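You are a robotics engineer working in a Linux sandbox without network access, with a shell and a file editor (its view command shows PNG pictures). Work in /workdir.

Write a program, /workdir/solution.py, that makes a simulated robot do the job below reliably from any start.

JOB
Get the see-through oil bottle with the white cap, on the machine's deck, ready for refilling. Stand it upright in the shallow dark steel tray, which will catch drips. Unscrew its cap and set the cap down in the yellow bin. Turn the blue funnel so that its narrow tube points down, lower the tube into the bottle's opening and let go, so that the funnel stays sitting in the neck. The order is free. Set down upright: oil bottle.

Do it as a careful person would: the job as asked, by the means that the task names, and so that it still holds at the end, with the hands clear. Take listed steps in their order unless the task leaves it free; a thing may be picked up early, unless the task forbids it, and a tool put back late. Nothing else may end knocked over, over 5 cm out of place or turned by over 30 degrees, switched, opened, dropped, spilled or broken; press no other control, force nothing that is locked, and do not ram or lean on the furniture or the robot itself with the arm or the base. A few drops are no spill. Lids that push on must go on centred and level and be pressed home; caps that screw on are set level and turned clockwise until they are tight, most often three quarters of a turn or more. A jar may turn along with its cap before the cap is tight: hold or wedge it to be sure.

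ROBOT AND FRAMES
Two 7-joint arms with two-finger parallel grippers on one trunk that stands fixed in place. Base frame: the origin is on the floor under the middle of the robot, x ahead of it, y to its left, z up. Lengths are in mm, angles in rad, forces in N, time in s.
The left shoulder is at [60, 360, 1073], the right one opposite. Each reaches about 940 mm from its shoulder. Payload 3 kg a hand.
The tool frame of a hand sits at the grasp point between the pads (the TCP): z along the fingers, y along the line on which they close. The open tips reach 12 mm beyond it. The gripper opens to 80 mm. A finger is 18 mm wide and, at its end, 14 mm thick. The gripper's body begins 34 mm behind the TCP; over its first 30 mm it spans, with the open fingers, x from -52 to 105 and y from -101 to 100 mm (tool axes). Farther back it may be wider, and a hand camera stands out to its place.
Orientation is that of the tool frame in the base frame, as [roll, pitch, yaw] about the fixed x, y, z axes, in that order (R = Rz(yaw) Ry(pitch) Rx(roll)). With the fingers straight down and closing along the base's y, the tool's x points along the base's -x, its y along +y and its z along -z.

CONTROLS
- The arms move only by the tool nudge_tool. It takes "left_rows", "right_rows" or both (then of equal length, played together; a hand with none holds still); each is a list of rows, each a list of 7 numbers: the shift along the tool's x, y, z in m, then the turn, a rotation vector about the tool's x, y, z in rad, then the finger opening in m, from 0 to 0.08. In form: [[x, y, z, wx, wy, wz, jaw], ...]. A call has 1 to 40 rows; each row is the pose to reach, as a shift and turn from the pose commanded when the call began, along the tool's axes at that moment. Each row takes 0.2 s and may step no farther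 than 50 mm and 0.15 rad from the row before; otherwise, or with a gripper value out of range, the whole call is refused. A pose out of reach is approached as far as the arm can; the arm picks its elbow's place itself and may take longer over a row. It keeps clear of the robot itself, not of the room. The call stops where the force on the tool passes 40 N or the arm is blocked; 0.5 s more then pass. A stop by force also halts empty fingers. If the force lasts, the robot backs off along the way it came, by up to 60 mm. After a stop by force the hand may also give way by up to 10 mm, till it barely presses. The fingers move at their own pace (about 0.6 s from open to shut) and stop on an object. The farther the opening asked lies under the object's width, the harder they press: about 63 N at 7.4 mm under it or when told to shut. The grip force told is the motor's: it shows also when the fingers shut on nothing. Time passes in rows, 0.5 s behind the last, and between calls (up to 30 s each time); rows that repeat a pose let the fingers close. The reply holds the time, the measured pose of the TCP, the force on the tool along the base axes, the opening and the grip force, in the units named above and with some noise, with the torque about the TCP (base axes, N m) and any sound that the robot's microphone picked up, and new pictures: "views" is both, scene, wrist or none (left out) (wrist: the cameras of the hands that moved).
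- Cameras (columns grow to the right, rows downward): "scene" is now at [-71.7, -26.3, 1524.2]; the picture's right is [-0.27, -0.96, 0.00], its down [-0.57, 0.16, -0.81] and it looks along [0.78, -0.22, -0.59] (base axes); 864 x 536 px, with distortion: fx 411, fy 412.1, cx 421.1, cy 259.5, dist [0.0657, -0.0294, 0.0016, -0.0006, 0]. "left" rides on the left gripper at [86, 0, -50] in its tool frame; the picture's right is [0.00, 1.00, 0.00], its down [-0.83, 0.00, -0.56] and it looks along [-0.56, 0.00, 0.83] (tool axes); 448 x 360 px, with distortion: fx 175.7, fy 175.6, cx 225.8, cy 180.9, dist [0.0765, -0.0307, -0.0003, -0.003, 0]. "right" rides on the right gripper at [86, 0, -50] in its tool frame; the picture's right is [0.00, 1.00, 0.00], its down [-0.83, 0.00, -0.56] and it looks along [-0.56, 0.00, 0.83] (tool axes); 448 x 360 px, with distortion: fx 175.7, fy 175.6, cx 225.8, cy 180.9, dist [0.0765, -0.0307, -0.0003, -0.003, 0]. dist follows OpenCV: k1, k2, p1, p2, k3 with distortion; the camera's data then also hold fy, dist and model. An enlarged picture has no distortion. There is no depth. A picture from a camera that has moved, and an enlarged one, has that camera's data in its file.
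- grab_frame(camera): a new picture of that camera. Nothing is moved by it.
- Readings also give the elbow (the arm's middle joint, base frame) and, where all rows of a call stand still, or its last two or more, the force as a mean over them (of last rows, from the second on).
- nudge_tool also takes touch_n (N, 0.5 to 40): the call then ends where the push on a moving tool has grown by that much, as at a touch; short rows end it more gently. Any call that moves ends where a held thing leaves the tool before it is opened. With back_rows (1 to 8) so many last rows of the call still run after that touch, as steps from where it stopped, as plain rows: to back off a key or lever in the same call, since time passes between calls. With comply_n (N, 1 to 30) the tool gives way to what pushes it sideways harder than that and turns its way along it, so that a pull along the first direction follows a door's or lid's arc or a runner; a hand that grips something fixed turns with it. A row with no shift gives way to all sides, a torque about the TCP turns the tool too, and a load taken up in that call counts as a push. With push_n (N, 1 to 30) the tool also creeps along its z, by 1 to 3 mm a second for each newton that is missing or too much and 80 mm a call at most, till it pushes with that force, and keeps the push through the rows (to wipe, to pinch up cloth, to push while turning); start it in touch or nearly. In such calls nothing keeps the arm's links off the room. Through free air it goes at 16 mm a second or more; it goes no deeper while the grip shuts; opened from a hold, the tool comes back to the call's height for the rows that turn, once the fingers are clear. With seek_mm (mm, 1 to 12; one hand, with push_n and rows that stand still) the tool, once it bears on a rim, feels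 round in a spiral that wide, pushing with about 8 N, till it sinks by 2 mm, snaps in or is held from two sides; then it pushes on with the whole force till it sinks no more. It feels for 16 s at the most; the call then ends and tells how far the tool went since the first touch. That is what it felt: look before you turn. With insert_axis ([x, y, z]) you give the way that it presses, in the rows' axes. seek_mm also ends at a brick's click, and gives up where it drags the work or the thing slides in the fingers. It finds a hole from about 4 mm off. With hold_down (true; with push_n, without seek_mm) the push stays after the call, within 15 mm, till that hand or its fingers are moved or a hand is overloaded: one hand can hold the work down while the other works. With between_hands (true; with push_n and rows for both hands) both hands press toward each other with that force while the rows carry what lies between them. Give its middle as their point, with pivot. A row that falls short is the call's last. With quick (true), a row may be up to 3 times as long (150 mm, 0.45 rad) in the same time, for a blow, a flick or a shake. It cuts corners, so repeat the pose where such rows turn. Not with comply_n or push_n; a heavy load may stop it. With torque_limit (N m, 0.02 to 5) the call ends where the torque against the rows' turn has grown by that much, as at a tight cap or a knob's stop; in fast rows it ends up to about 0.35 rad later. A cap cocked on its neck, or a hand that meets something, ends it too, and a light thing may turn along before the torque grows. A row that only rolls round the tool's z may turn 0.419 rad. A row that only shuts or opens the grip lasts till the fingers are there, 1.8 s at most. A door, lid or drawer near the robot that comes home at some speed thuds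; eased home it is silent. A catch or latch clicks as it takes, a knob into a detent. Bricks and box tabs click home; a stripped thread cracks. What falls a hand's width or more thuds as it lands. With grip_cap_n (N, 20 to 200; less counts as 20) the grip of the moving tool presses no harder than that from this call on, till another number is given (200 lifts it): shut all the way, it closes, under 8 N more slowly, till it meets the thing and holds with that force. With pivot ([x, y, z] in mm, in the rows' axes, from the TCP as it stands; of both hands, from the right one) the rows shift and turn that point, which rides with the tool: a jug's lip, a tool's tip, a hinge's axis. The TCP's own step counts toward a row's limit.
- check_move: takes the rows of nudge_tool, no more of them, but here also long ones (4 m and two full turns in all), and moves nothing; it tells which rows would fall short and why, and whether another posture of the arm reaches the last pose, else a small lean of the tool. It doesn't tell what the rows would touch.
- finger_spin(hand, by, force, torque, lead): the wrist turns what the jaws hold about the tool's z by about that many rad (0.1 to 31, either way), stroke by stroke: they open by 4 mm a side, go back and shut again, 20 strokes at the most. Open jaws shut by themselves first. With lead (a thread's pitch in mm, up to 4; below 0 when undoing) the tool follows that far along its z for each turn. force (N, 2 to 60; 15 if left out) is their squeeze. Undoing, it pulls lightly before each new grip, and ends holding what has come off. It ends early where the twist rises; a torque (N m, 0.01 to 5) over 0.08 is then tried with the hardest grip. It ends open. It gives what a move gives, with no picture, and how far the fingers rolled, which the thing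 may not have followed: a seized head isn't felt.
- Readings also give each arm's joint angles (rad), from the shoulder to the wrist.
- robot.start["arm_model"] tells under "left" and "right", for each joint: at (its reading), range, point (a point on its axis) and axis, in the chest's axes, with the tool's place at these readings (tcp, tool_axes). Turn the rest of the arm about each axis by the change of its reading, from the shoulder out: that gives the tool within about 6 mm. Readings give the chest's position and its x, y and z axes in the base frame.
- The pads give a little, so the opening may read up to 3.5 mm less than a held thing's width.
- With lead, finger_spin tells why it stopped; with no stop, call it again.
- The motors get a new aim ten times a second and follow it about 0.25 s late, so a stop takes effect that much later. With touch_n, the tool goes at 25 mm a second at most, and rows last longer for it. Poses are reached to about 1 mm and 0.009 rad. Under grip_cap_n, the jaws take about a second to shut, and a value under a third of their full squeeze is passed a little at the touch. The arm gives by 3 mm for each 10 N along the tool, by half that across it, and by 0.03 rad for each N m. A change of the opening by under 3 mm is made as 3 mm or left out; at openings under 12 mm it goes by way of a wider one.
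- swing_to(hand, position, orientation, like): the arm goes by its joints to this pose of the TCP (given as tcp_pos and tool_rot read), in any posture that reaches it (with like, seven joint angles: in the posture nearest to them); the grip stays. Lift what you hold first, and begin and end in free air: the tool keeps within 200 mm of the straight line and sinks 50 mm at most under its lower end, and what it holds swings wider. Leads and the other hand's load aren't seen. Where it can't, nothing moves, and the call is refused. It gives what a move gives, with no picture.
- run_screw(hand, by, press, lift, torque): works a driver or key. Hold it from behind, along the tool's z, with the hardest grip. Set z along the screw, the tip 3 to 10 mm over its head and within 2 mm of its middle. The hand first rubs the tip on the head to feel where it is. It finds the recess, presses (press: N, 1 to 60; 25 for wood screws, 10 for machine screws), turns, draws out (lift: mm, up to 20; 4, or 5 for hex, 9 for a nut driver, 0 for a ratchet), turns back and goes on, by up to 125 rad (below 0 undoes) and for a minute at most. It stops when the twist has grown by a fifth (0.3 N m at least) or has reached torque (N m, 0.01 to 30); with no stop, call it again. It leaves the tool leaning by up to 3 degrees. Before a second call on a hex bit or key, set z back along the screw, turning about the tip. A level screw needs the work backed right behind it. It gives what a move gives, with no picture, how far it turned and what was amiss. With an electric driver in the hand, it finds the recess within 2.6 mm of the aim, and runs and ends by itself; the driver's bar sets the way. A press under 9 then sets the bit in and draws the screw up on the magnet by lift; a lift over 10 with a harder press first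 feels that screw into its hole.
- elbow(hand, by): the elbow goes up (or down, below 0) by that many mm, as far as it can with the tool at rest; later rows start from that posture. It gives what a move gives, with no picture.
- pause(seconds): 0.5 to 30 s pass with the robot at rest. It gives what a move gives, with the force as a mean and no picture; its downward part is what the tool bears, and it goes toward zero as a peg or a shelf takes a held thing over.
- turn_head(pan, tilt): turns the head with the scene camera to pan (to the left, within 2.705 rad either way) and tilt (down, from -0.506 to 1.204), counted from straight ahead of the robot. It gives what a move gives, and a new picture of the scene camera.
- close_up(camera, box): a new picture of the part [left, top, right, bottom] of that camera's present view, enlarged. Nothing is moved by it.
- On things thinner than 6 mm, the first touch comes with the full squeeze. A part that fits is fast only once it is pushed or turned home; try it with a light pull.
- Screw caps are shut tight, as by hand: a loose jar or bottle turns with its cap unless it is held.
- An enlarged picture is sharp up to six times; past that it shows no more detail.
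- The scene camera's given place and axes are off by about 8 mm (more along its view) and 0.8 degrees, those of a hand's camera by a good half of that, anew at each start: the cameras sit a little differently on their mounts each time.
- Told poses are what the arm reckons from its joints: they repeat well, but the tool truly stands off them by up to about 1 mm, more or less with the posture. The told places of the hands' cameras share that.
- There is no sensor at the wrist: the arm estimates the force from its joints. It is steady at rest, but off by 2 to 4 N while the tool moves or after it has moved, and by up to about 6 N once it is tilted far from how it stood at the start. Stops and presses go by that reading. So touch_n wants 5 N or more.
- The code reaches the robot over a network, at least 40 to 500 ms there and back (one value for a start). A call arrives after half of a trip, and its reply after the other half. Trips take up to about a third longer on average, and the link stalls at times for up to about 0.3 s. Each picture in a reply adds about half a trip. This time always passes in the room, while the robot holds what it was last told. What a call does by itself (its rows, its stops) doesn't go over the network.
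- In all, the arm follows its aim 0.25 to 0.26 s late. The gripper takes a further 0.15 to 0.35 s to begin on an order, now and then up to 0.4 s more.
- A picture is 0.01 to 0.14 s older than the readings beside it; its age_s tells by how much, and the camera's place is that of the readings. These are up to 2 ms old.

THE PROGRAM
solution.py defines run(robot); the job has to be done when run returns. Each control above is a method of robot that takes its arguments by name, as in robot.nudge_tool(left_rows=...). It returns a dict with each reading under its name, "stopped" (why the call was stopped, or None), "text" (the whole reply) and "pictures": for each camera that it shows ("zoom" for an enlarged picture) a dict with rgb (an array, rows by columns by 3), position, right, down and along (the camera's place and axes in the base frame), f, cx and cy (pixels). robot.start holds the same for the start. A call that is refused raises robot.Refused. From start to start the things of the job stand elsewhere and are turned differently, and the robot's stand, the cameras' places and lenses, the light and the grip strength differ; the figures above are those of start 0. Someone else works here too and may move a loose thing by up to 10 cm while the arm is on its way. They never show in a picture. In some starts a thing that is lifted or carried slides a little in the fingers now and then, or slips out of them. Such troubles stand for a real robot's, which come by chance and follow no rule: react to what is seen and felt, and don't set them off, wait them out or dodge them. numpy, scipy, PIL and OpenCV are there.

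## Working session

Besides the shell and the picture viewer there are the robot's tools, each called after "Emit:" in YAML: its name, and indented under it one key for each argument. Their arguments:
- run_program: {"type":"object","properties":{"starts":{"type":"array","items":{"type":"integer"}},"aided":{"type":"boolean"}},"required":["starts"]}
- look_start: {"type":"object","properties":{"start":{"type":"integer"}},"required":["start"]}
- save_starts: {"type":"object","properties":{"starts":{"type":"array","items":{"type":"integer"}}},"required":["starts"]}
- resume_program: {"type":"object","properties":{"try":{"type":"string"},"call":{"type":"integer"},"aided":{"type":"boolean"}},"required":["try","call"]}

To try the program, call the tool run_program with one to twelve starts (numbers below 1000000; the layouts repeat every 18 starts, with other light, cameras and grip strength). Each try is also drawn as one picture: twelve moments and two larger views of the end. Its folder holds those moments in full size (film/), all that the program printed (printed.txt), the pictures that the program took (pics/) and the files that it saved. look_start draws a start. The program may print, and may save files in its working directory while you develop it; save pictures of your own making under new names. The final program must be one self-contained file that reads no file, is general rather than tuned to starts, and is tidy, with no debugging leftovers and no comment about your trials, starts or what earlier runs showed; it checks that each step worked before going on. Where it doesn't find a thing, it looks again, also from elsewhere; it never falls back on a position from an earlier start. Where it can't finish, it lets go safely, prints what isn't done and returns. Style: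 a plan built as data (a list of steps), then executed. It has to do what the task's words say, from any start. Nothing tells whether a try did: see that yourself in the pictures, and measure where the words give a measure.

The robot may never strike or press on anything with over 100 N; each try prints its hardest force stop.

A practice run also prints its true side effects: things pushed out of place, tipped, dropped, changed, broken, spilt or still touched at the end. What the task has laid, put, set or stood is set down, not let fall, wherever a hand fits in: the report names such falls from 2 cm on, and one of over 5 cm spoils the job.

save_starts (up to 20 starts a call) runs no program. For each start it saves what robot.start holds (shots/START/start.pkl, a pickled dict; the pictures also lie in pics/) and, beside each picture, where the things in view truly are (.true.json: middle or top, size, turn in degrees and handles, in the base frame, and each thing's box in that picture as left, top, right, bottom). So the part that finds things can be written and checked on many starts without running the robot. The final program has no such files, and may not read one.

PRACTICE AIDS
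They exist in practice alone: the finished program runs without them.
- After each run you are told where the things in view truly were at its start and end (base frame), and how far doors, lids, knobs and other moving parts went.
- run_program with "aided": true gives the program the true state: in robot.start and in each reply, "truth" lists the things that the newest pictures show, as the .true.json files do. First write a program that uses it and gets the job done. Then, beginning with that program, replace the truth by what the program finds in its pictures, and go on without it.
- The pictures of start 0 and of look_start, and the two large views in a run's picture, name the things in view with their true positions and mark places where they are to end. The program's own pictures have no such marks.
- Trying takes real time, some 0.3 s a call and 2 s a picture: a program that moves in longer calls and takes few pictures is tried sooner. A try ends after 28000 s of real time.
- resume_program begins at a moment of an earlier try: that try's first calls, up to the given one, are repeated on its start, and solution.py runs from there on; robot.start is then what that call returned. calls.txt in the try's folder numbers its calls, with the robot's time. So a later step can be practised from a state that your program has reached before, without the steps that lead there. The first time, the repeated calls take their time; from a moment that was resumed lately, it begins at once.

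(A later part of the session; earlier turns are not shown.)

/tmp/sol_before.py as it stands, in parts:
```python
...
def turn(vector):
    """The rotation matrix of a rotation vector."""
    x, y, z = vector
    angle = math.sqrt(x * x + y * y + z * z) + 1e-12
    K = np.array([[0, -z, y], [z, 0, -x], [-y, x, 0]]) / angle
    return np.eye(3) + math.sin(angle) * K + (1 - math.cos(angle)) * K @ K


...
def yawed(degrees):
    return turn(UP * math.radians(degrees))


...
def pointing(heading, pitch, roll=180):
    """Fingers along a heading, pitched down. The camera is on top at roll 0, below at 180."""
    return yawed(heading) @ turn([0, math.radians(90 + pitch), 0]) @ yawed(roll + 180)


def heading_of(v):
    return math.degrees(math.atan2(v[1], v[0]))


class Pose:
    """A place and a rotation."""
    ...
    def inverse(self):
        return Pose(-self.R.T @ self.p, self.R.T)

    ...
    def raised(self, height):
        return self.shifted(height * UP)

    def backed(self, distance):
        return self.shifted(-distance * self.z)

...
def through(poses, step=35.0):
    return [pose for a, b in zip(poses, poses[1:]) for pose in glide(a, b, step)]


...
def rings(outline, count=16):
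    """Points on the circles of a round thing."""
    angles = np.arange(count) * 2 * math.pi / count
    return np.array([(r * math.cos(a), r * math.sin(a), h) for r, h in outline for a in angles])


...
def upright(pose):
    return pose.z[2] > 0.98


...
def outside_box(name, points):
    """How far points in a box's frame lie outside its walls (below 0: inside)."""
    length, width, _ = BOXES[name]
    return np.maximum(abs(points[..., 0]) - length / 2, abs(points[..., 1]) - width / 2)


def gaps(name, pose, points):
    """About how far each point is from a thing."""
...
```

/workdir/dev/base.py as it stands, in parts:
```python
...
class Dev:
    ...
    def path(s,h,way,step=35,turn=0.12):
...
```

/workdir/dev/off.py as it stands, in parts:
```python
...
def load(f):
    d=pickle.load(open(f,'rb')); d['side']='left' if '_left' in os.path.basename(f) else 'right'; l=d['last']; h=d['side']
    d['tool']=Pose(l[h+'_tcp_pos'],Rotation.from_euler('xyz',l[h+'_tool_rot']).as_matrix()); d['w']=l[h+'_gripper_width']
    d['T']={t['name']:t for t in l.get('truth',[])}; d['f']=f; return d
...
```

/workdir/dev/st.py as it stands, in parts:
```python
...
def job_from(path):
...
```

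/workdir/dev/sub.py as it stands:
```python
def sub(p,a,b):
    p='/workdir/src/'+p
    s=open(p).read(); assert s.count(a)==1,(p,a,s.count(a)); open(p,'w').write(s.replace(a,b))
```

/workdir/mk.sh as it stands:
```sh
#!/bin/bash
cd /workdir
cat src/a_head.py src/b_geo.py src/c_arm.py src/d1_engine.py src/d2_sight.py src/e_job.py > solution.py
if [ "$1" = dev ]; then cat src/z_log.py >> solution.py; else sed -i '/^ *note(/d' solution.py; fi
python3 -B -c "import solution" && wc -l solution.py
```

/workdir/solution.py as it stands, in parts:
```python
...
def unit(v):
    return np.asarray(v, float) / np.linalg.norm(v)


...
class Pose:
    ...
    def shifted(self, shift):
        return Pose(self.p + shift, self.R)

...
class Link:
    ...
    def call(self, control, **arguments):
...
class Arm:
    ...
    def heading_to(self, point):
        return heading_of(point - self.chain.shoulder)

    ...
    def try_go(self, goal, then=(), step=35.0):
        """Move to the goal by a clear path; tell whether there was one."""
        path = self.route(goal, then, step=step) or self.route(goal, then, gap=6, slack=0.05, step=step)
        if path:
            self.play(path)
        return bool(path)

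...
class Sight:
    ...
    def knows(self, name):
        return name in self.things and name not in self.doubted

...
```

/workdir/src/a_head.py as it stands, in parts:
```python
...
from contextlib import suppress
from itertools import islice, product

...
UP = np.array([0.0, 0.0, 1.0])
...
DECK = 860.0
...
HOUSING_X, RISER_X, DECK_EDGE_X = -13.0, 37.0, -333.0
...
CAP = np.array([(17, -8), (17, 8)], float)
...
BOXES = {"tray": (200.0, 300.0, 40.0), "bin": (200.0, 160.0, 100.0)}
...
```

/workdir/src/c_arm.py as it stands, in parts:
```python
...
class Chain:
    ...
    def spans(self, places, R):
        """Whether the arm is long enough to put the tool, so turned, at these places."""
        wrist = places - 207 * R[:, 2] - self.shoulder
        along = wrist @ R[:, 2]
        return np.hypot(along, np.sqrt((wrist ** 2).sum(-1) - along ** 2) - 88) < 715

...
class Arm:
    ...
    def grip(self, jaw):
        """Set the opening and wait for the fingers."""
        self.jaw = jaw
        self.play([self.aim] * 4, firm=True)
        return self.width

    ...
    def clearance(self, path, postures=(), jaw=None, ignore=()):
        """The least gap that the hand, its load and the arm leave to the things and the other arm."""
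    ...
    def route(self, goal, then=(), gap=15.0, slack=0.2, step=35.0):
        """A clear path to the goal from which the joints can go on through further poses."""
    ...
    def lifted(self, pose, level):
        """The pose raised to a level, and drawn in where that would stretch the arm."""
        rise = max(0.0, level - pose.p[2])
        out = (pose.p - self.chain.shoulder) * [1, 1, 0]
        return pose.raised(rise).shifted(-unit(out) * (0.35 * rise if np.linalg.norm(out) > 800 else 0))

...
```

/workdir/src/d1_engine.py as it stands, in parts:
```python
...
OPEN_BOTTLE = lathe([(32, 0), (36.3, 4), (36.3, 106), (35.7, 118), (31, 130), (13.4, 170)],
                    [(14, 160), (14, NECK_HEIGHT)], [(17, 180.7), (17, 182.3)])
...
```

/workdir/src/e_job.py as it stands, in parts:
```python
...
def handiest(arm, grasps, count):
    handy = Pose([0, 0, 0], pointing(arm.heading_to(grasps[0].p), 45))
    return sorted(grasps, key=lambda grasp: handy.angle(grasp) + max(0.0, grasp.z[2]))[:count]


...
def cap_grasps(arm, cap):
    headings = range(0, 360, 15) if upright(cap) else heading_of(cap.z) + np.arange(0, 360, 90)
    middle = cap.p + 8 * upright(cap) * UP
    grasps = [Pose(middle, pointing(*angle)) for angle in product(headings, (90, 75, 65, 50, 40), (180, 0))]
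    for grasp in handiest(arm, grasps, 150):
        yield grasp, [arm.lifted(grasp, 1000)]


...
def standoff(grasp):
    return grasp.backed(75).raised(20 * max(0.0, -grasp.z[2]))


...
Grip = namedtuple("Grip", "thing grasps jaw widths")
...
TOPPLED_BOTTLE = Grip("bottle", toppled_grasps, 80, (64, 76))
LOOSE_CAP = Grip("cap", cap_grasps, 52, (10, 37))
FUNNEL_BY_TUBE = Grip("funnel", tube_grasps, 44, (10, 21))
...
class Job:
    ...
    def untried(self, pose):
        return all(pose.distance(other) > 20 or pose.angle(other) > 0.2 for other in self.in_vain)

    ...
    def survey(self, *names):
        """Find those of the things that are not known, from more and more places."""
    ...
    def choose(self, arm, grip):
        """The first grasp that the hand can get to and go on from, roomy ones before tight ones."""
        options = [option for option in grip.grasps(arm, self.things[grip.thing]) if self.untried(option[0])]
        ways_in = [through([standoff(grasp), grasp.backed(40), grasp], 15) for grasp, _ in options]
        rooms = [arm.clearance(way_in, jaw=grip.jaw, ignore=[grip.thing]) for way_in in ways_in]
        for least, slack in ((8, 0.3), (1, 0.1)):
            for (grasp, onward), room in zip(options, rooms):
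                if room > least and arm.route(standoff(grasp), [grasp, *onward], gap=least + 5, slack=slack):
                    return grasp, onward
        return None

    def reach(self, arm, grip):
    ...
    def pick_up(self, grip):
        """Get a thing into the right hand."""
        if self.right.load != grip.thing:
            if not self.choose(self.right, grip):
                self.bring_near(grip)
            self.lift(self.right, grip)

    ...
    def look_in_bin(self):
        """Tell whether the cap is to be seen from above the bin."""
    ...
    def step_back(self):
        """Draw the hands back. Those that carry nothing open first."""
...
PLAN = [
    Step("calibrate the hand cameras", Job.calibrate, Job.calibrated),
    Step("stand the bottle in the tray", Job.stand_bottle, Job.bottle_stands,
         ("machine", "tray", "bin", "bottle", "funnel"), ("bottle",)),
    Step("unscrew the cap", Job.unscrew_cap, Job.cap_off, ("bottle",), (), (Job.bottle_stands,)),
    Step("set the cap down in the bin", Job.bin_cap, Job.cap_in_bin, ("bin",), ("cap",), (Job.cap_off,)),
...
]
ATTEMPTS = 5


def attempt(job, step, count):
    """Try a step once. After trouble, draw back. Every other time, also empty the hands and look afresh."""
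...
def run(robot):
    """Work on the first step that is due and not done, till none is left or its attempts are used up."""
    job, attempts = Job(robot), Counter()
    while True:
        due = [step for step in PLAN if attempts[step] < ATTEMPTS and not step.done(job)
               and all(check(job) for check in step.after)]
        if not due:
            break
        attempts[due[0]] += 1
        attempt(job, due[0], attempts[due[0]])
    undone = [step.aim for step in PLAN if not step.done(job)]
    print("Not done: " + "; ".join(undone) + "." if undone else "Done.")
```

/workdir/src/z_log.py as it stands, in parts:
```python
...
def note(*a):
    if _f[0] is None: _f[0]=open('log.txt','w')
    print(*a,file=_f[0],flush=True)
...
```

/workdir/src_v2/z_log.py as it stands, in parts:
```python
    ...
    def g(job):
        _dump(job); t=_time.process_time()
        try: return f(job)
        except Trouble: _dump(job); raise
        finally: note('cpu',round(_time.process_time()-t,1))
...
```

```bash
cd /workdir && nproc && ls runs/050_start300/s*.pkl && cat > dev/cov.py <<'E'
"""coverage of cap grasps over resting places"""
import sys,glob,time,pickle
sys.path.insert(0,'/workdir/dev')
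from st import *
from multiprocessing import Pool
runs=sorted(glob.glob('/workdir/runs/050*'))
def one(k):
    rng=np.random.default_rng(k)
    run=runs[k%len(runs)]
    fs=sorted(glob.glob(run+'/s[0-9]*.pkl'))
    ds=[pickle.load(open(f,'rb')) for f in fs]
    f=[f for f,d in zip(fs,ds) if d['arms']['right']['load']=='cap'][0]
    job=job_from(f); job.right.load=None; job.sight.looks['bottle']=OPEN_BOTTLE
    job.link.readings.update({k_:v for k_,v in ds[0]['readings'].items() if k_.startswith('right_')})
    job.link.readings['right_gripper_width']=52; job.right.jaw=52
    T=job.things; del T['cap']
    # a drop along the carry, then a straight roll till something is hit
    a,b=T['bottle'].p,T['bin'].p
    while True:
        p=a+(b-a)*rng.uniform(0,0.8); p[:2]+=rng.normal(0,50,2); ang=rng.uniform(0,360)
        edge=rng.random()<0.5
        R=yawed(ang)@turn([math.pi/2,0,0]) if edge else np.eye(3)
        intray=outside_box('tray',T['tray'].inverse()(p))<0
        p[2]=DECK+(17 if edge else 8)+4*intray
        def gap(p): 
            pts=Pose(p,R)(rings(CAP)); return min(min(gaps(n,T[n],pts).min()+(4 if n in BOXES else 0) for n in T if n!='machine'), T['machine'].p[0]+RISER_X-pts[:,0].max())
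        if gap(p)>1 and outside_box('bin',T['bin'].inverse()(p))>0: break
    d=yawed(ang)[:,0]; hit=False
    for s in range(int(rng.uniform(0,250 if edge else 60))):
        if gap(p+d)<1: hit=True; break
        p=p+d
    if p[0]<T['machine'].p[0]+DECK_EDGE_X: return k,'floor',None
    T['cap']=Pose(p,R); t=time.process_time()
    c=job.choose(job.right,LOOSE_CAP); who='R'
    if not c: c=job.choose(job.left,LOOSE_CAP); who='L' if c else '-'
    pts=T['cap'](rings(CAP))
    near=min((gaps(n,T[n],pts).min(),n) for n in T if n not in('machine','cap'))
    return k,who,f"{run[-3:]} p{p.round()} m{T['machine'].p[0]:.0f} edge{int(edge)} tray{int(intray)} hit{int(hit)} near {near[1]} {near[0]:.0f} cpu{time.process_time()-t:.0f}"
if __name__=='__main__':
    with Pool(int(sys.argv[2])) as P: res=P.map(one,range(int(sys.argv[1])),1)
    print(Counter(r[1] for r in res))
    for r in res:
        if r[1] in '-L': print(*r)
E
OMP_NUM_THREADS=1 OPENBLAS_NUM_THREADS=1 timeout 550 python3 -B dev/cov.py 150 $(nproc)
```

```text
2
runs/050_start300/s000.pkl
runs/050_start300/s013.pkl
runs/050_start300/s038.pkl
runs/050_start300/s085.pkl
runs/050_start300/s094.pkl
runs/050_start300/s116.pkl
runs/050_start300/s136.pkl
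Counter({'R': 90, '-': 51, 'floor': 9})
6 - 300 p[ 871. -185.  868.] m1011 edge0 tray0 hit0 near bin 44 cpu3
9 - 303 p[1025. -292.  877.] m1012 edge1 tray0 hit0 near bin 62 cpu1
10 - 306 p[ 819. -381.  868.] m1064 edge0 tray0 hit0 near bin -2 cpu2
11 - 324 p[977.  72. 881.] m1063 edge1 tray1 hit1 near tray -3 cpu1
12 - 288 p[1009. -426.  877.] m1066 edge1 tray0 hit0 near bin 20 cpu1
19 - 301 p[1027.  -45.  877.] m1010 edge1 tray0 hit1 near tray 58 cpu1
20 - 302 p[1067. -229.  877.] m1051 edge1 tray0 hit0 near funnel 147 cpu1
21 - 303 p[ 995. -327.  868.] m1012 edge0 tray0 hit0 near bin 22 cpu4
25 - 295 p[710.  58. 877.] m960 edge1 tray0 hit0 near tray 1 cpu1
31 - 301 p[857. -15. 868.] m1010 edge0 tray0 hit1 near tray -3 cpu4
32 - 302 p[1021. -500.  877.] m1051 edge1 tray0 hit0 near bin 46 cpu1
35 - 324 p[779.  51. 868.] m1063 edge0 tray0 hit1 near tray -3 cpu4
36 - 288 p[ 872. -128.  877.] m1066 edge1 tray0 hit1 near funnel 1 cpu1
43 - 301 p[803. -15. 877.] m1010 edge1 tray0 hit1 near tray -3 cpu1
44 - 302 p[ 853. -489.  868.] m1051 edge0 tray0 hit1 near bin -3 cpu2
46 - 306 p[ 917. -360.  868.] m1064 edge0 tray0 hit0 near bin 21 cpu3
48 - 288 p[ 905. -377.  877.] m1066 edge1 tray0 hit1 near bin -3 cpu1
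59 - 324 p[923. -93. 877.] m1063 edge1 tray0 hit1 near funnel 1 cpu1
63 - 297 p[ 839. -206.  877.] m959 edge1 tray0 hit0 near funnel 25 cpu1
64 - 298 p[671. 105. 881.] m960 edge1 tray1 hit1 near bottle 2 cpu1
70 - 306 p[ 878. -150.  877.] m1064 edge1 tray0 hit0 near funnel 22 cpu1
75 - 297 p[ 850. -207.  877.] m959 edge1 tray0 hit0 near funnel 23 cpu1
79 - 301 p[ 890. -296.  877.] m1010 edge1 tray0 hit1 near funnel 1 cpu1
82 - 306 p[1082. -349.  877.] m1064 edge1 tray0 hit1 near bin 122 cpu1
83 - 324 p[ 882. -139.  868.] m1063 edge0 tray0 hit0 near funnel 6 cpu3
84 - 288 p[ 839. -385.  868.] m1066 edge0 tray0 hit1 near bin -3 cpu3
90 - 300 p[857. 152. 881.] m1011 edge1 tray1 hit0 near bottle 15 cpu1
97 - 295 p[ 978. -250.  877.] m960 edge1 tray0 hit1 near funnel 34 cpu1
102 - 300 p[898. 136. 872.] m1011 edge0 tray1 hit0 near tray 34 cpu3
104 - 302 p[1052. -285.  877.] m1051 edge1 tray0 hit0 near funnel 166 cpu1
106 - 306 p[ 907. -316.  877.] m1064 edge1 tray0 hit0 near bin 51 cpu1
113 - 299 p[757.  70. 881.] m960 edge1 tray1 hit1 near tray -3 cpu1
114 - 300 p[ 813. -237.  868.] m1011 edge0 tray0 hit0 near bin -1 cpu3
117 - 303 p[873. -12. 868.] m1012 edge0 tray0 hit1 near tray -2 cpu3
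118 - 306 p[ 884. -346.  868.] m1064 edge0 tray0 hit0 near bin 14 cpu3
119 - 324 p[ 951. -404.  868.] m1063 edge0 tray0 hit0 near bin 0 cpu2
120 - 288 p[ 887. -346.  868.] m1066 edge0 tray0 hit0 near bin 14 cpu3
123 - 297 p[779. -14. 877.] m959 edge1 tray0 hit1 near tray -2 cpu1
124 - 298 p[ 702. -292.  868.] m960 edge0 tray0 hit1 near bin -2 cpu3
125 - 299 p[ 702. -157.  877.] m960 edge1 tray0 hit0 near funnel 3 cpu1
126 - 300 p[820. 257. 881.] m1011 edge1 tray1 hit1 near tray -3 cpu1
127 - 301 p[724.  45. 877.] m1010 edge1 tray0 hit1 near tray -2 cpu1
129 - 303 p[ 901. -335.  877.] m1012 edge1 tray0 hit0 near bin 28 cpu1
131 - 324 p[1065.  -60.  877.] m1063 edge1 tray0 hit0 near tray 57 cpu1
132 - 288 p[1083. -300.  877.] m1066 edge1 tray0 hit1 near bin 162 cpu1
134 - 296 p[ 793. -377.  877.] m959 edge1 tray0 hit1 near bin -2 cpu1
140 - 302 p[ 978. -327.  868.] m1051 edge0 tray0 hit0 near bin 133 cpu2
141 - 303 p[ 970. -219.  868.] m1012 edge0 tray0 hit0 near funnel 132 cpu2
142 - 306 p[780.  23. 868.] m1064 edge0 tray0 hit1 near tray -2 cpu3
147 - 297 p[765. -13. 877.] m959 edge1 tray0 hit1 near tray -3 cpu1
149 - 299 p[798.  58. 881.] m960 edge1 tray1 hit1 near tray -2 cpu1
```

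```bash
cd /workdir && python3 - <<'E'
import sys; sys.path.insert(0,'dev')
from sub import sub
sub('e_job.py','''    headings = range(0, 360, 15) if upright(cap) else heading_of(cap.z) + np.arange(0, 360, 90)
    middle = cap.p + 8 * upright(cap) * UP
    grasps = [Pose(middle, pointing(*angle)) for angle in product(headings, (90, 75, 65, 50, 40), (180, 0))]
    for grasp in handiest(arm, grasps, 150):
        yield grasp, [arm.lifted(grasp, 1000)]
''','''    """Grasps that are square to the cap and on its middle first, then those that may fit beside a wall."""
    flat = abs(cap.z[2]) > 0.9
    middle = cap.raised(8 if flat else 3).p
    for off, square in product((0, 6, -6), (True, False)):
        headings = [heading_of(cap.z) + heading for heading in range(0, 360, 10) if square == (heading % 90 == 0)]
        grasps = [Pose(middle + off * yawed(heading)[:, 0], pointing(heading, pitch, roll))
                  for heading, pitch, roll in product(headings, (90, 75, 65, 50, 40), (180, 0))]
        for grasp in handiest(arm, grasps, 250):
            yield grasp, [arm.lifted(grasp, 1000)]
''')
sub('e_job.py','Grip("cap", cap_grasps, 52, (10, 37))','Grip("cap", cap_grasps, 46, (10, 38))')
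E
./mk.sh final; python3 - <<'E'
s=open('/workdir/dev/cov.py').read()
s=s.replace('''    pts=T['cap'](rings(CAP))
''','''    pts=T['cap'](rings(CAP)); why=''
    if not c:
        for arm in job.arms:
            gs=[g for g,_ in cap_grasps(arm,T['cap'])]
            rooms=np.array([arm.clearance(through([standoff(g),g.backed(40),g],15),jaw=46,ignore=['cap']) for g in gs]); sp=np.array([bool(arm.chain.spans(g.p,g.R)) for g in gs])
            why+=f" | {arm.side[0]} span{sp.sum()} room{(rooms>1).sum()} both{((rooms>1)&sp).sum()} best{rooms[sp].max() if sp.any() else -99:.1f}"
''').replace('''cpu{time.process_time()-t:.0f}"''','''cpu{time.process_time()-t:.0f}"+why''')
s=s.replace("res=P.map(one,range(int(sys.argv[1])),1)","res=P.map(one,eval(sys.argv[1]),1)")
open('/workdir/dev/cov.py','w').write(s)
E
OMP_NUM_THREADS=1 OPENBLAS_NUM_THREADS=1 timeout 575 python3 -B dev/cov.py "[6,10,11,25,31,35,36,43,44,46,48,59,63,64,70,75,79,83,84,90,97,102,106,113,114,117,118,119,120,123,124,125,126,127,129,134,140,141,142,147,149]" 2
```

```text
1458 solution.py
Counter({'R': 21, '-': 19, 'L': 1})
10 - 306 p[ 819. -381.  868.] m1064 edge0 tray0 hit0 near bin -2 cpu31 | r span628 room0 both0 best0.1 | l span0 room0 both0 best-99.0
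11 - 324 p[977.  72. 881.] m1063 edge1 tray1 hit1 near tray -3 cpu29 | r span0 room0 both0 best-99.0 | l span0 room0 both0 best-99.0
31 - 301 p[857. -15. 868.] m1010 edge0 tray0 hit1 near tray -3 cpu29 | r span100 room22 both0 best-2.0 | l span67 room22 both0 best-25.6
44 - 302 p[ 853. -489.  868.] m1051 edge0 tray0 hit1 near bin -3 cpu29 | r span362 room0 both0 best-1.1 | l span0 room0 both0 best-99.0
46 - 306 p[ 917. -360.  868.] m1064 edge0 tray0 hit0 near bin 21 cpu29 | r span128 room46 both0 best-3.0 | l span0 room43 both0 best-99.0
48 - 288 p[ 905. -377.  877.] m1066 edge1 tray0 hit1 near bin -3 cpu29 | r span168 room6 both0 best-3.0 | l span0 room6 both0 best-99.0
59 - 324 p[923. -93. 877.] m1063 edge1 tray0 hit1 near funnel 1 cpu28 | r span37 room44 both0 best-11.3 | l span0 room23 both0 best-99.0
64 - 298 p[671. 105. 881.] m960 edge1 tray1 hit1 near bottle 2 cpu29 | r span598 room0 both0 best-1.8 | l span818 room0 both0 best-1.8
79 - 301 p[ 890. -296.  877.] m1010 edge1 tray0 hit1 near funnel 1 cpu30 | r span218 room0 both0 best-3.9 | l span0 room0 both0 best-99.0
84 - 288 p[ 839. -385.  868.] m1066 edge0 tray0 hit1 near bin -3 cpu29 | r span562 room0 both0 best-0.4 | l span0 room0 both0 best-99.0
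90 - 300 p[857. 152. 881.] m1011 edge1 tray1 hit0 near bottle 15 cpu28 | r span0 room7 both0 best-99.0 | l span256 room4 both0 best-2.5
97 - 295 p[ 978. -250.  877.] m960 edge1 tray0 hit1 near funnel 34 cpu27 | r span2 room0 both0 best-25.8 | l span0 room0 both0 best-99.0
102 - 300 p[898. 136. 872.] m1011 edge0 tray1 hit0 near tray 34 cpu29 | r span0 room46 both0 best-99.0 | l span105 room48 both0 best-10.8
113 - 299 p[757.  70. 881.] m960 edge1 tray1 hit1 near tray -3 cpu30 | r span258 room0 both0 best-3.8 | l span642 room0 both0 best-3.7
117 - 303 p[873. -12. 868.] m1012 edge0 tray0 hit1 near tray -2 cpu30 | r span62 room26 both0 best-12.2 | l span51 room26 both0 best-27.7
118 - 306 p[ 884. -346.  868.] m1064 edge0 tray0 hit0 near bin 14 cpu28 | r span244 room51 both0 best-2.8 | l span0 room51 both0 best-99.0
119 - 324 p[ 951. -404.  868.] m1063 edge0 tray0 hit0 near bin 0 cpu30 | r span53 room0 both0 best-3.9 | l span0 room0 both0 best-99.0
120 - 288 p[ 887. -346.  868.] m1066 edge0 tray0 hit0 near bin 14 cpu30 | r span238 room50 both0 best-2.7 | l span0 room50 both0 best-99.0
126 L 300 p[820. 257. 881.] m1011 edge1 tray1 hit1 near tray -3 cpu14
149 - 299 p[798.  58. 881.] m960 edge1 tray1 hit1 near tray -2 cpu27 | r span165 room42 both0 best-3.5 | l span492 room27 both2 best4.0
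```

```bash
cd /workdir && for r in 045_start293 036_start278; do echo $r; grep -n "slipped" runs/$r/log.txt | head -2; n=$(grep -n "slipped" runs/$r/log.txt | head -1 | cut -d: -f1); sed -n $((n-16)),$((n+3))p runs/$r/log.txt | cut -c1-260; grep "\* " runs/$r/log.txt | cut -c1-100 | awk '{k=$2" "$3" "$4; last[k]=$0} END{for(i in last) print last[i]}' | head -12; done; cat runs/04[6-9]_start293/printed.txt
```

```text
045_start293
136:TROUBLE the cap has slipped out of the right hand
259:TROUBLE the funnel has slipped out of the right hand
76 r t169.8 n10 [790.7 50.2 1063.3] F[-0.5 -0.3 1.1] w45.4/0.1 q[0.65 0.67 -0.18 1.4 -0.39 0.36 0.67]
77 r t171.9 n4 [790.7 50.9 1063.2] F[0.0 -0.8 1.1] w32.6/61.1 q[0.65 0.67 -0.18 1.4 -0.39 0.36 0.67]
78 r t174.5 n10 [792.0 49.7 1064.0] F[-0.4 0.8 -1.1] w32.6/61.0 q[-0.11 0.9 0.85 1.3 -0.15 0.55 -0.73]
79 r t175.8 n3 [792.1 49.8 1070.0] F[0.2 0.6 -3.1] w32.6/61.4 q[-0.11 0.89 0.86 1.29 -0.15 0.56 -0.72]
      * lube oil bottle cap [792.0, 51.0, 1067.0] -105.0 1
80 r t177.8 n7 [791.8 49.6 1091.8] F[0.7 0.9 -2.4] w32.6/60.8 q[-0.11 0.87 0.86 1.27 -0.14 0.6 -0.71]
      * lube oil bottle cap [792.0, 51.0, 1089.0] -105.0 1
81 r t178.8 n2 [779.3 42.9 1128.9] F[1.0 0.9 -0.8] w32.6/61.3 q[-0.15 0.79 0.89 1.31 -0.12 0.64 -0.7]
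      * lube oil bottle cap [780.0, 45.0, 1126.0] -109.0 1
82 l t180.5 n4 [789.5 58.0 956.2] F[-1.8 -0.9 -0.5] w80.0/0.1 q[0.19 0.79 0.03 1.54 1.92 1.12 0.74]
83 l t182.7 n8 [763.9 129.1 961.2] F[-2.2 -1.2 -0.6] w80.0/0.0 q[0.09 0.68 0.01 1.72 1.87 1.23 0.7]
   84 see bottle x1 ok q1.04/0.00 n1 [791.5  50.3 864. ] tilt 0.2 yaw 28 err [-0.3 -0.5 -0. ] dtilt 0.2
85 l t188.1 n22 [560.1 401.9 1248.3] F[-0.7 -2.1 1.2] w80.0/0.1 q[0.1 -0.3 -0.16 1.98 -0.03 1.28 -0.06]
cpu 1.6
== set the cap down in the bin
86 r t191.2 n15 [796.9 -352.3 1082.1] F[-0.2 0.0 1.1] w0.0/46.3 q[-0.89 0.56 0.99 1.82 0.11 0.39 -0.84] >> heard: thud stopped in row 12 (right hand): the held thing left the tool; the commanded pose is now the measured one
TROUBLE the cap has slipped out of the right hand
87 r t193.1 n4 [796.9 -352.8 1081.8] F[-0.8 -0.7 -0.2] w8.0/0.1 q[-0.89 0.56 0.99 1.82 0.11 0.39 -0.84] >> heard: thud
88 r t194.7 n4 [796.9 -352.8 1081.8] F[-0.7 -0.7 -0.3] w19.8/0.1 q[-0.89 0.56 0.99 1.82 0.11 0.39 -0.84]
89 r t196.5 n4 [796.8 -352.9 1081.7] F[-0.8 -0.6 -0.3] w32.0/0.0 q[-0.89 0.56 0.99 1.82 0.11 0.39 -0.84]
      * funnel [941.0, -226.0, 933.0] -135.0 0
      * funnel [782.0, 50.0, 1070.0] -176.0 176
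      * funnel [941.0, -227.0, 922.0] -135.0 0
      * funnel [945.0, -158.0, 922.0] -136.0 0
      * funnel [942.0, -228.0, 978.0] -134.0 0
      * funnel [942.0, -229.0, 922.0] -134.0 0
      * work gloves [818.0, 448.0, 873.0] -85.0 0
      * funnel [782.0, 49.0, 1070.0] -174.0 179
      * funnel [781.0, 49.0, 1140.0] -174.0 180
      * yellow regrind bin [804.0, -458.0, 910.0] 115.0 0
      * funnel [748.0, -163.0, 1125.0] 172.0 113
      * purge tray [840.0, 150.0, 880.0] 0.0 0
036_start278
124:TROUBLE the cap has slipped out of the right hand
70 r t171.3 n10 [740.0 130.0 1064.1] F[0.4 0.7 -0.3] w46.4/0.0 q[0.81 0.67 -0.24 1.41 -0.32 0.35 0.64]
71 r t173.3 n4 [739.9 130.2 1064.0] F[-0.2 1.1 -0.4] w32.4/67.6 q[0.81 0.67 -0.24 1.41 -0.32 0.35 0.63]
72 r t176.2 n10 [739.7 129.7 1064.7] F[2.3 0.4 3.0] w32.4/67.7 q[0.04 0.86 0.78 1.31 -0.04 0.55 -0.78]
73 r t177.6 n3 [740.3 130.0 1070.9] F[1.4 -0.1 -1.8] w32.4/68.6 q[0.04 0.85 0.78 1.3 -0.04 0.56 -0.78]
      * lube oil bottle cap [741.0, 130.0, 1067.0] -79.0 0
74 r t179.8 n7 [740.2 129.7 1091.8] F[0.3 0.6 -4.0] w32.4/67.7 q[0.04 0.83 0.78 1.28 -0.04 0.59 -0.76]
      * lube oil bottle cap [740.0, 130.0, 1088.0] -79.0 0
75 r t181.1 n2 [729.5 122.4 1129.4] F[1.3 1.0 0.2] w32.4/67.9 q[0.01 0.75 0.81 1.31 -0.02 0.63 -0.75]
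      * lube oil bottle cap [730.0, 123.0, 1125.0] -79.0 0
76 l t183.1 n4 [737.9 139.0 956.5] F[-1.4 1.2 -3.4] w79.6/0.1 q[0.05 0.63 0.04 1.82 1.86 1.24 0.66]
77 l t185.5 n8 [712.1 209.5 961.9] F[-1.4 1.9 -0.9] w79.6/0.0 q[-0.04 0.55 -0.01 1.94 1.78 1.35 0.64]
   78 see bottle x1 ok q1.04/0.00 n1 [742.1 130.  864.1] tilt 0.1 yaw 21 err [0.9 0.8 0.1] dtilt 0.1
79 l t191.5 n22 [560.2 401.0 1249.6] F[0.5 0.2 -2.0] w79.6/0.0 q[-0.02 -0.3 -0.06 1.98 -0.0 1.28 -0.07]
cpu 1.3
== set the cap down in the bin
80 r t204.0 n18 [774.8 -281.6 1061.2] F[-1.1 1.1 0.8] w0.0/51.5 q[-0.44 0.63 0.6 1.37 0.17 1.2 -0.25] >> heard: thud stopped in row 13 (right hand): the held thing left the tool; the commanded pose is now the measured one
TROUBLE the cap has slipped out of the right hand
81 r t206.1 n4 [775.0 -281.8 1060.8] F[-0.6 0.8 0.7] w7.9/0.1 q[-0.44 0.63 0.6 1.37 0.17 1.2 -0.25] >> heard: thud, thud
82 r t208.1 n4 [775.0 -281.7 1060.8] F[-0.5 0.7 0.7] w20.2/0.0 q[-0.44 0.63 0.6 1.37 0.17 1.2 -0.25]
83 r t210.1 n4 [775.0 -281.7 1060.7] F[-0.5 0.7 0.7] w32.0/0.0 q[-0.44 0.63 0.6 1.37 0.17 1.2 -0.25]
      * funnel [731.0, 127.0, 1156.0] -164.0 180
      * funnel [724.0, -153.0, 1112.0] 176.0 116
      * funnel [758.0, -68.0, 932.0] -90.0 0
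      * work gloves [768.0, 448.0, 873.0] -85.0 0
      * funnel [733.0, 126.0, 1070.0] -164.0 179
      * funnel [729.0, -166.0, 1127.0] -172.0 119
      * purge tray [790.0, 150.0, 880.0] 0.0 0
      * yellow regrind bin [805.0, -499.0, 910.0] -74.0 0
      * funnel [760.0, -70.0, 922.0] -90.0 0
      * lube oil bottle cap [730.0, 123.0, 1125.0] -79.0 0
      * funnel [758.0, -128.0, 976.0] -92.0 0
the cap has slipped out of the right hand
['0', '1070', '0'] [ 797.6 -352.3 1082.2] 0.0 46.1
192.3 []
193.2 []
194.1 []
['30', '1070', '0'] [ 801.4 -458.1 1069. ] 33.0 20.5
192.8 [([803.0, -458.0, 1066.0], 1)]
193.7 [([803.0, -457.0, 1066.0], 1)]
194.6 [([803.0, -457.0, 1066.0], 1)]
the cap has slipped out of the right hand
['0', '1070', '10'] [ 795.8 -209.8 1098.9] 0.0 46.1
191.3 []
192.2 []
193.2 []
['30', '1070', '10'] [ 811.8 -459.1 1069.7] 33.0 20.9
192.9 [([813.0, -458.0, 1066.0], 1)]
193.8 [([813.0, -458.0, 1066.0], 1)]
194.7 [([813.0, -458.0, 1066.0], 1)]
```

```bash
cd /workdir && python3 - <<'E'
import sys; sys.path.insert(0,'dev')
from sub import sub
sub('a_head.py','from itertools import','from functools import cache\nfrom itertools import')
sub('e_job.py','''        options = [option for option in grip.grasps(arm, self.things[grip.thing]) if self.untried(option[0])]
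        ways_in = [through([standoff(grasp), grasp.backed(40), grasp], 15) for grasp, _ in options]
        rooms = [arm.clearance(way_in, jaw=grip.jaw, ignore=[grip.thing]) for way_in in ways_in]
        for least, slack in ((8, 0.3), (1, 0.1)):
            for (grasp, onward), room in zip(options, rooms):
                if room > least and arm.route(standoff(grasp), [grasp, *onward], gap=least + 5, slack=slack):
                    return grasp, onward
        return None
''','''        @cache
        def room(grasp):
            way_in = through([standoff(grasp), grasp.backed(40), grasp], 15)
            return arm.clearance(way_in, jaw=grip.jaw, ignore=[grip.thing])

        options = [(grasp, onward) for grasp, onward in grip.grasps(arm, self.things[grip.thing])
                   if self.untried(grasp) and arm.chain.spans(grasp.p, grasp.R)]
        for (least, slack), (grasp, onward) in product(((8, 0.3), (1, 0.1), (-1, 0.05)), options):
            if room(grasp) > least and arm.route(standoff(grasp), [grasp, *onward], gap=least + 5, slack=slack):
                return grasp, onward
        return None
''')
sub('e_job.py','''ATTEMPTS = 5
''','''ATTEMPTS = 8
IN_A_ROW = 4    # after so many attempts a step lets the others go first, which may make room for it
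''')
sub('e_job.py','''        attempts[due[0]] += 1
        attempt(job, due[0], attempts[due[0]])
''','''        step = min(due, key=lambda step: attempts[step] // IN_A_ROW)
        attempts[step] += 1
        attempt(job, step, attempts[step])
''')
E
./mk.sh final; grep -n "def go" -A4 src/c_arm.py | head -20; grep -n "def try_go" -A8 src/c_arm.py
```

```text
1464 solution.py
264:    def go(self, goal, then=(), step=35.0):
265-        if not self.try_go(goal, then, step):
266-            raise Trouble(f"the {self.side} hand finds no clear way")
267-
268-    def carry_level(self, place, level):
257:    def try_go(self, goal, then=(), step=35.0):
258-        """Move to the goal by a clear path; tell whether there was one."""
259-        path = self.route(goal, then, step=step) or self.route(goal, then, gap=6, slack=0.05, step=step)
260-        if path:
261-            self.play(path)
262-        return bool(path)
263-
264-    def go(self, goal, then=(), step=35.0):
265-        if not self.try_go(goal, then, step):
```

```bash
cd /workdir && python3 - <<'E'
import sys; sys.path.insert(0,'dev')
from sub import sub
sub('e_job.py','((8, 0.3), (1, 0.1), (-1, 0.05))','((8, 0.3), (1, 0.1))')
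E
cat > dev/z_drop.py <<'E'

_real=PLAN[3].do
_left=[5]
_rng=np.random.default_rng(int(_time.time()))
def _dropper(job):
    arm=job.right
    if _left[0]>0:
        if not job.sight.knows("cap") and job.look_in_bin(): return
        job.survey('cap'); job.pick_up(LOOSE_CAP)
        note('DROPTEST in hand, w',arm.width)
        T=job.things
        for _ in range(200):
            name=_rng.choice(['tray','bin','funnel','tray']); p=T[name].p+[*_rng.uniform(-190,190,2),0]; p[2]=DECK+20
            g=gaps(name,T[name],p[None])[0]
            if not(25<g<60) or p[0]<T['machine'].p[0]-260 or p[0]>870 or p[1]>100 or outside_box('bin',T['bin'].inverse()(p))<0: continue
            d=unit((T[name].p-p)*[1,1,0])
            R=pointing(arm.heading_to(p)+_rng.uniform(-50,50),_rng.uniform(60,90))
            goal=Pose(p+UP*_rng.uniform(10,60),R)
            if arm.clearance([goal,goal.shifted(12*d)],jaw=50)>5 and arm.try_go(goal): break
        else: note('DROPTEST no place'); _left[0]=0; return _real(job)
        _left[0]-=1
        job.link.call('nudge_tool',right_rows=[[*(R.T@d*0.003*k),0,0,0,0.05] for k in (0,1,2,3,4,4)]); job.link.call('pause',seconds=3)
        arm.load=None; arm.jaw=50; del job.things['cap']; job.in_vain.clear(); note('DROPTEST dropped near',name,p)
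        arm.aim=arm.pose; job.step_back(); _ATT[0][PLAN[3]]=0
        return
    _real(job)
PLAN[3]=PLAN[3]._replace(do=_dropper)
_ATT=[None]
class Counter(Counter):
    def __init__(s): super().__init__(); _ATT[0]=s
E
./mk.sh dev && cat dev/z_drop.py >> solution.py && python3 -B -c "import solution"
```

```text
1570 solution.py
```

Emit:
run_program:
  starts: [412,413,414,415,416,417]
  aided: true

```text
start 412: the program ran to its end; ended at 1209 s after 462 calls; force stops 1, the hardest at 40 N; side effects: none; picture: runs/052_start412/film.png
truly, at the start (base frame, mm): lube oil bottle middle [925.0, -218.0, 959.0], turned 98.0 degrees; purge tray middle [808.0, 179.0, 880.0], turned -86.0 degrees; yellow regrind bin middle [837.0, -448.0, 910.0], turned 54.0 degrees; funnel middle [778.0, -155.0, 922.0], turned 89.0 degrees; oil bottle top [925.0, -218.0, 864.0], turned 98.0 degrees; lube oil bottle cap middle [925.0, -218.0, 1053.0], turned 97.0 degrees
truly, at the end (base frame, mm): lube oil bottle middle [724.0, 142.0, 963.0], turned 137.0 degrees; purge tray middle [808.0, 179.0, 880.0], turned -86.0 degrees; yellow regrind bin middle [838.0, -448.0, 910.0], turned 54.0 degrees; funnel middle [716.0, 138.0, 1070.0], turned -151.0 degrees; oil bottle top [724.0, 142.0, 868.0], turned 137.0 degrees; work gloves middle [768.0, 498.0, 873.0], turned -85.0 degrees
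truly, parts that move: injection unit slides from 0 (shut) to 240 (open) mm: 0 at the start, 0 to 0 on the way, 0 at the end; right locker door turns from 0 (shut) to 110 (open) degrees: 0 at the start, 0 to 0 on the way, 0 at the end
While trying to set the cap down in the bin: the cap is not to be seen.
While trying to set the cap down in the bin: the cap is not to be seen.
While trying to turn the funnel over: the funnel has slipped out of the right hand.
While trying to turn the funnel over: the funnel is not to be seen.
While trying to turn the funnel over: the right hand stopped: stopped in row 34 (right hand): the force on the tool passed its limit at 40 N (the readings are from after the stop); the commanded pose is now the measured one.
While trying to turn the funnel over: the right hand stopped: stopped in row 14 (right hand): the arm was blocked (hand on something outside); the commanded pose is now the measured one.
While trying to turn the funnel over: the right hand stopped: stopped in row 34 (right hand): the arm was blocked (hand on something outside); the commanded pose is now the measured one.
While trying to turn the funnel over: the right hand stopped: stopped in row 11 (right hand): the arm was blocked (hand on something outside); the commanded pose is now the measured one.
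Done.

start 413: the program ran to its end; ended at 419 s after 159 calls; force stops 0; side effects: none; picture: runs/052_start413/film.png
truly, at the start (base frame, mm): lube oil bottle middle [929.0, -105.0, 959.0], turned 11.0 degrees; purge tray middle [840.0, 100.0, 880.0], turned 0.0 degrees; yellow regrind bin middle [803.0, -560.0, 910.0], turned -86.0 degrees; funnel middle [810.0, -120.0, 922.0], turned -90.0 degrees; oil bottle top [929.0, -105.0, 864.0], turned 11.0 degrees
truly, at the end (base frame, mm): lube oil bottle middle [791.0, 53.0, 963.0], turned 33.0 degrees; purge tray middle [840.0, 100.0, 880.0], turned 0.0 degrees; yellow regrind bin middle [803.0, -560.0, 910.0], turned -86.0 degrees; funnel middle [791.0, 63.0, 1070.0], turned 90.0 degrees; oil bottle top [791.0, 53.0, 868.0], turned 33.0 degrees
truly, parts that move: injection unit slides from 0 (shut) to 240 (open) mm: 0 at the start, 0 to 0 on the way, 0 at the end; right locker door turns from 0 (shut) to 110 (open) degrees: 0 at the start, 0 to 0 on the way, 0 at the end
Done.

start 414: the program ran to its end; ended at 570 s after 231 calls; force stops 0; side effects: none; picture: runs/052_start414/film.png
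truly, at the start (base frame, mm): lube oil bottle middle [868.0, -199.0, 959.0], turned -148.0 degrees; purge tray middle [890.0, 150.0, 880.0], turned 0.0 degrees; yellow regrind bin middle [863.0, -490.0, 910.0], turned -123.0 degrees; funnel middle [860.0, -70.0, 922.0], turned -90.0 degrees; oil bottle top [868.0, -199.0, 864.0], turned -148.0 degrees; lube oil bottle cap middle [868.0, -199.0, 1053.0], turned -148.0 degrees
truly, at the end (base frame, mm): lube oil bottle middle [840.0, 50.0, 963.0], turned -130.0 degrees; purge tray middle [890.0, 150.0, 880.0], turned 0.0 degrees; yellow regrind bin middle [863.0, -490.0, 910.0], turned -123.0 degrees; funnel middle [830.0, 50.0, 1070.0], turned -176.0 degrees; oil bottle top [840.0, 50.0, 868.0], turned -130.0 degrees
truly, parts that move: injection unit slides from 0 (shut) to 240 (open) mm: 0 at the start, 0 to 0 on the way, 0 at the end; right locker door turns from 0 (shut) to 110 (open) degrees: 0 at the start, 0 to 0 on the way, 0 at the end
While trying to set the cap down in the bin: the cap is not to be seen.
While trying to set the cap down in the bin: the cap is not to be seen.
Done.

start 415: the program ran to its end; ended at 684 s after 262 calls; force stops 0; side effects: none; picture: runs/052_start415/film.png
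truly, at the start (base frame, mm): lube oil bottle middle [880.0, -216.0, 959.0], turned -148.0 degrees; purge tray middle [749.0, 78.0, 880.0], turned -91.0 degrees; yellow regrind bin middle [842.0, -487.0, 910.0], turned -148.0 degrees; funnel middle [678.0, -183.0, 922.0], turned -100.0 degrees; oil bottle top [880.0, -216.0, 864.0], turned -148.0 degrees; lube oil bottle cap middle [880.0, -216.0, 1053.0], turned -148.0 degrees
truly, at the end (base frame, mm): lube oil bottle middle [745.0, 76.0, 963.0], turned -129.0 degrees; purge tray middle [749.0, 78.0, 880.0], turned -91.0 degrees; yellow regrind bin middle [842.0, -487.0, 910.0], turned -148.0 degrees; funnel middle [744.0, 86.0, 1070.0], turned 93.0 degrees; oil bottle top [745.0, 76.0, 868.0], turned -129.0 degrees; work gloves middle [768.0, 398.0, 873.0], turned -85.0 degrees
truly, parts that move: injection unit slides from 0 (shut) to 240 (open) mm: 0 at the start, 0 to 0 on the way, 0 at the end; right locker door turns from 0 (shut) to 110 (open) degrees: 0 at the start, 0 to 0 on the way, 0 at the end
Done.

start 416: the program ran to its end; ended at 458 s after 201 calls; force stops 0; side effects: none; picture: runs/052_start416/film.png
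truly, at the start (base frame, mm): lube oil bottle middle [939.0, -290.0, 959.0], turned -178.0 degrees; purge tray middle [822.0, 140.0, 880.0], turned 83.0 degrees; yellow regrind bin middle [835.0, -487.0, 910.0], turned -174.0 degrees; funnel middle [762.0, -88.0, 922.0], turned -30.0 degrees; oil bottle top [939.0, -290.0, 864.0], turned -178.0 degrees
truly, at the end (base frame, mm): lube oil bottle middle [748.0, 105.0, 963.0], turned -144.0 degrees; purge tray middle [822.0, 140.0, 880.0], turned 82.0 degrees; yellow regrind bin middle [835.0, -487.0, 910.0], turned -174.0 degrees; funnel middle [751.0, 114.0, 1070.0], turned 74.0 degrees; oil bottle top [748.0, 105.0, 868.0], turned -144.0 degrees
truly, parts that move: injection unit slides from 0 (shut) to 240 (open) mm: 0 at the start, 0 to 0 on the way, 0 at the end; right locker door turns from 0 (shut) to 110 (open) degrees: 0 at the start, 0 to 0 on the way, 0 at the end
While trying to set the cap down in the bin: the left hand has no room to grip the cap.
While trying to set the cap down in the bin: the left hand has no room to grip the cap.
While trying to set the cap down in the bin: the left hand has no room to grip the cap.
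While trying to set the cap down in the bin: the left hand has no room to grip the cap.
Done.

start 417: the program ran to its end; ended at 745 s after 320 calls; force stops 0; side effects: none; picture: runs/052_start417/film.png
truly, at the start (base frame, mm): lube oil bottle middle [889.0, -321.0, 959.0], turned -75.0 degrees; purge tray middle [838.0, 87.0, 880.0], turned -85.0 degrees; yellow regrind bin middle [727.0, -504.0, 910.0], turned -37.0 degrees; funnel middle [760.0, -120.0, 922.0], turned -90.0 degrees; oil bottle top [889.0, -321.0, 864.0], turned -75.0 degrees
truly, at the end (base frame, mm): lube oil bottle middle [793.0, 49.0, 963.0], turned -47.0 degrees; purge tray middle [838.0, 87.0, 880.0], turned -85.0 degrees; yellow regrind bin middle [727.0, -504.0, 910.0], turned -37.0 degrees; funnel middle [793.0, 59.0, 1070.0], turned 90.0 degrees; oil bottle top [793.0, 49.0, 868.0], turned -47.0 degrees; work gloves middle [768.0, 398.0, 873.0], turned -85.0 degrees
truly, parts that move: injection unit slides from 0 (shut) to 240 (open) mm: 0 at the start, 0 to 0 on the way, 0 at the end; right locker door turns from 0 (shut) to 110 (open) degrees: 0 at the start, 0 to 0 on the way, 0 at the end
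While trying to set the cap down in the bin: the cap is not to be seen.
While trying to set the cap down in the bin: the left hand has no room to grip the cap.
While trying to set the cap down in the bin: the left hand has no room to grip the cap.
While trying to set the cap down in the bin: the left hand has no room to grip the cap.
While trying to set the cap down in the bin: the left hand has no room to grip the cap.
While trying to set the cap down in the bin: the left hand has no room to grip the cap.
While trying to set the cap down in the bin: the left hand has no room to grip the cap.
While trying to set the cap down in the bin: the left hand has no room to grip the cap.
Not done: set the cap down in the bin.
```

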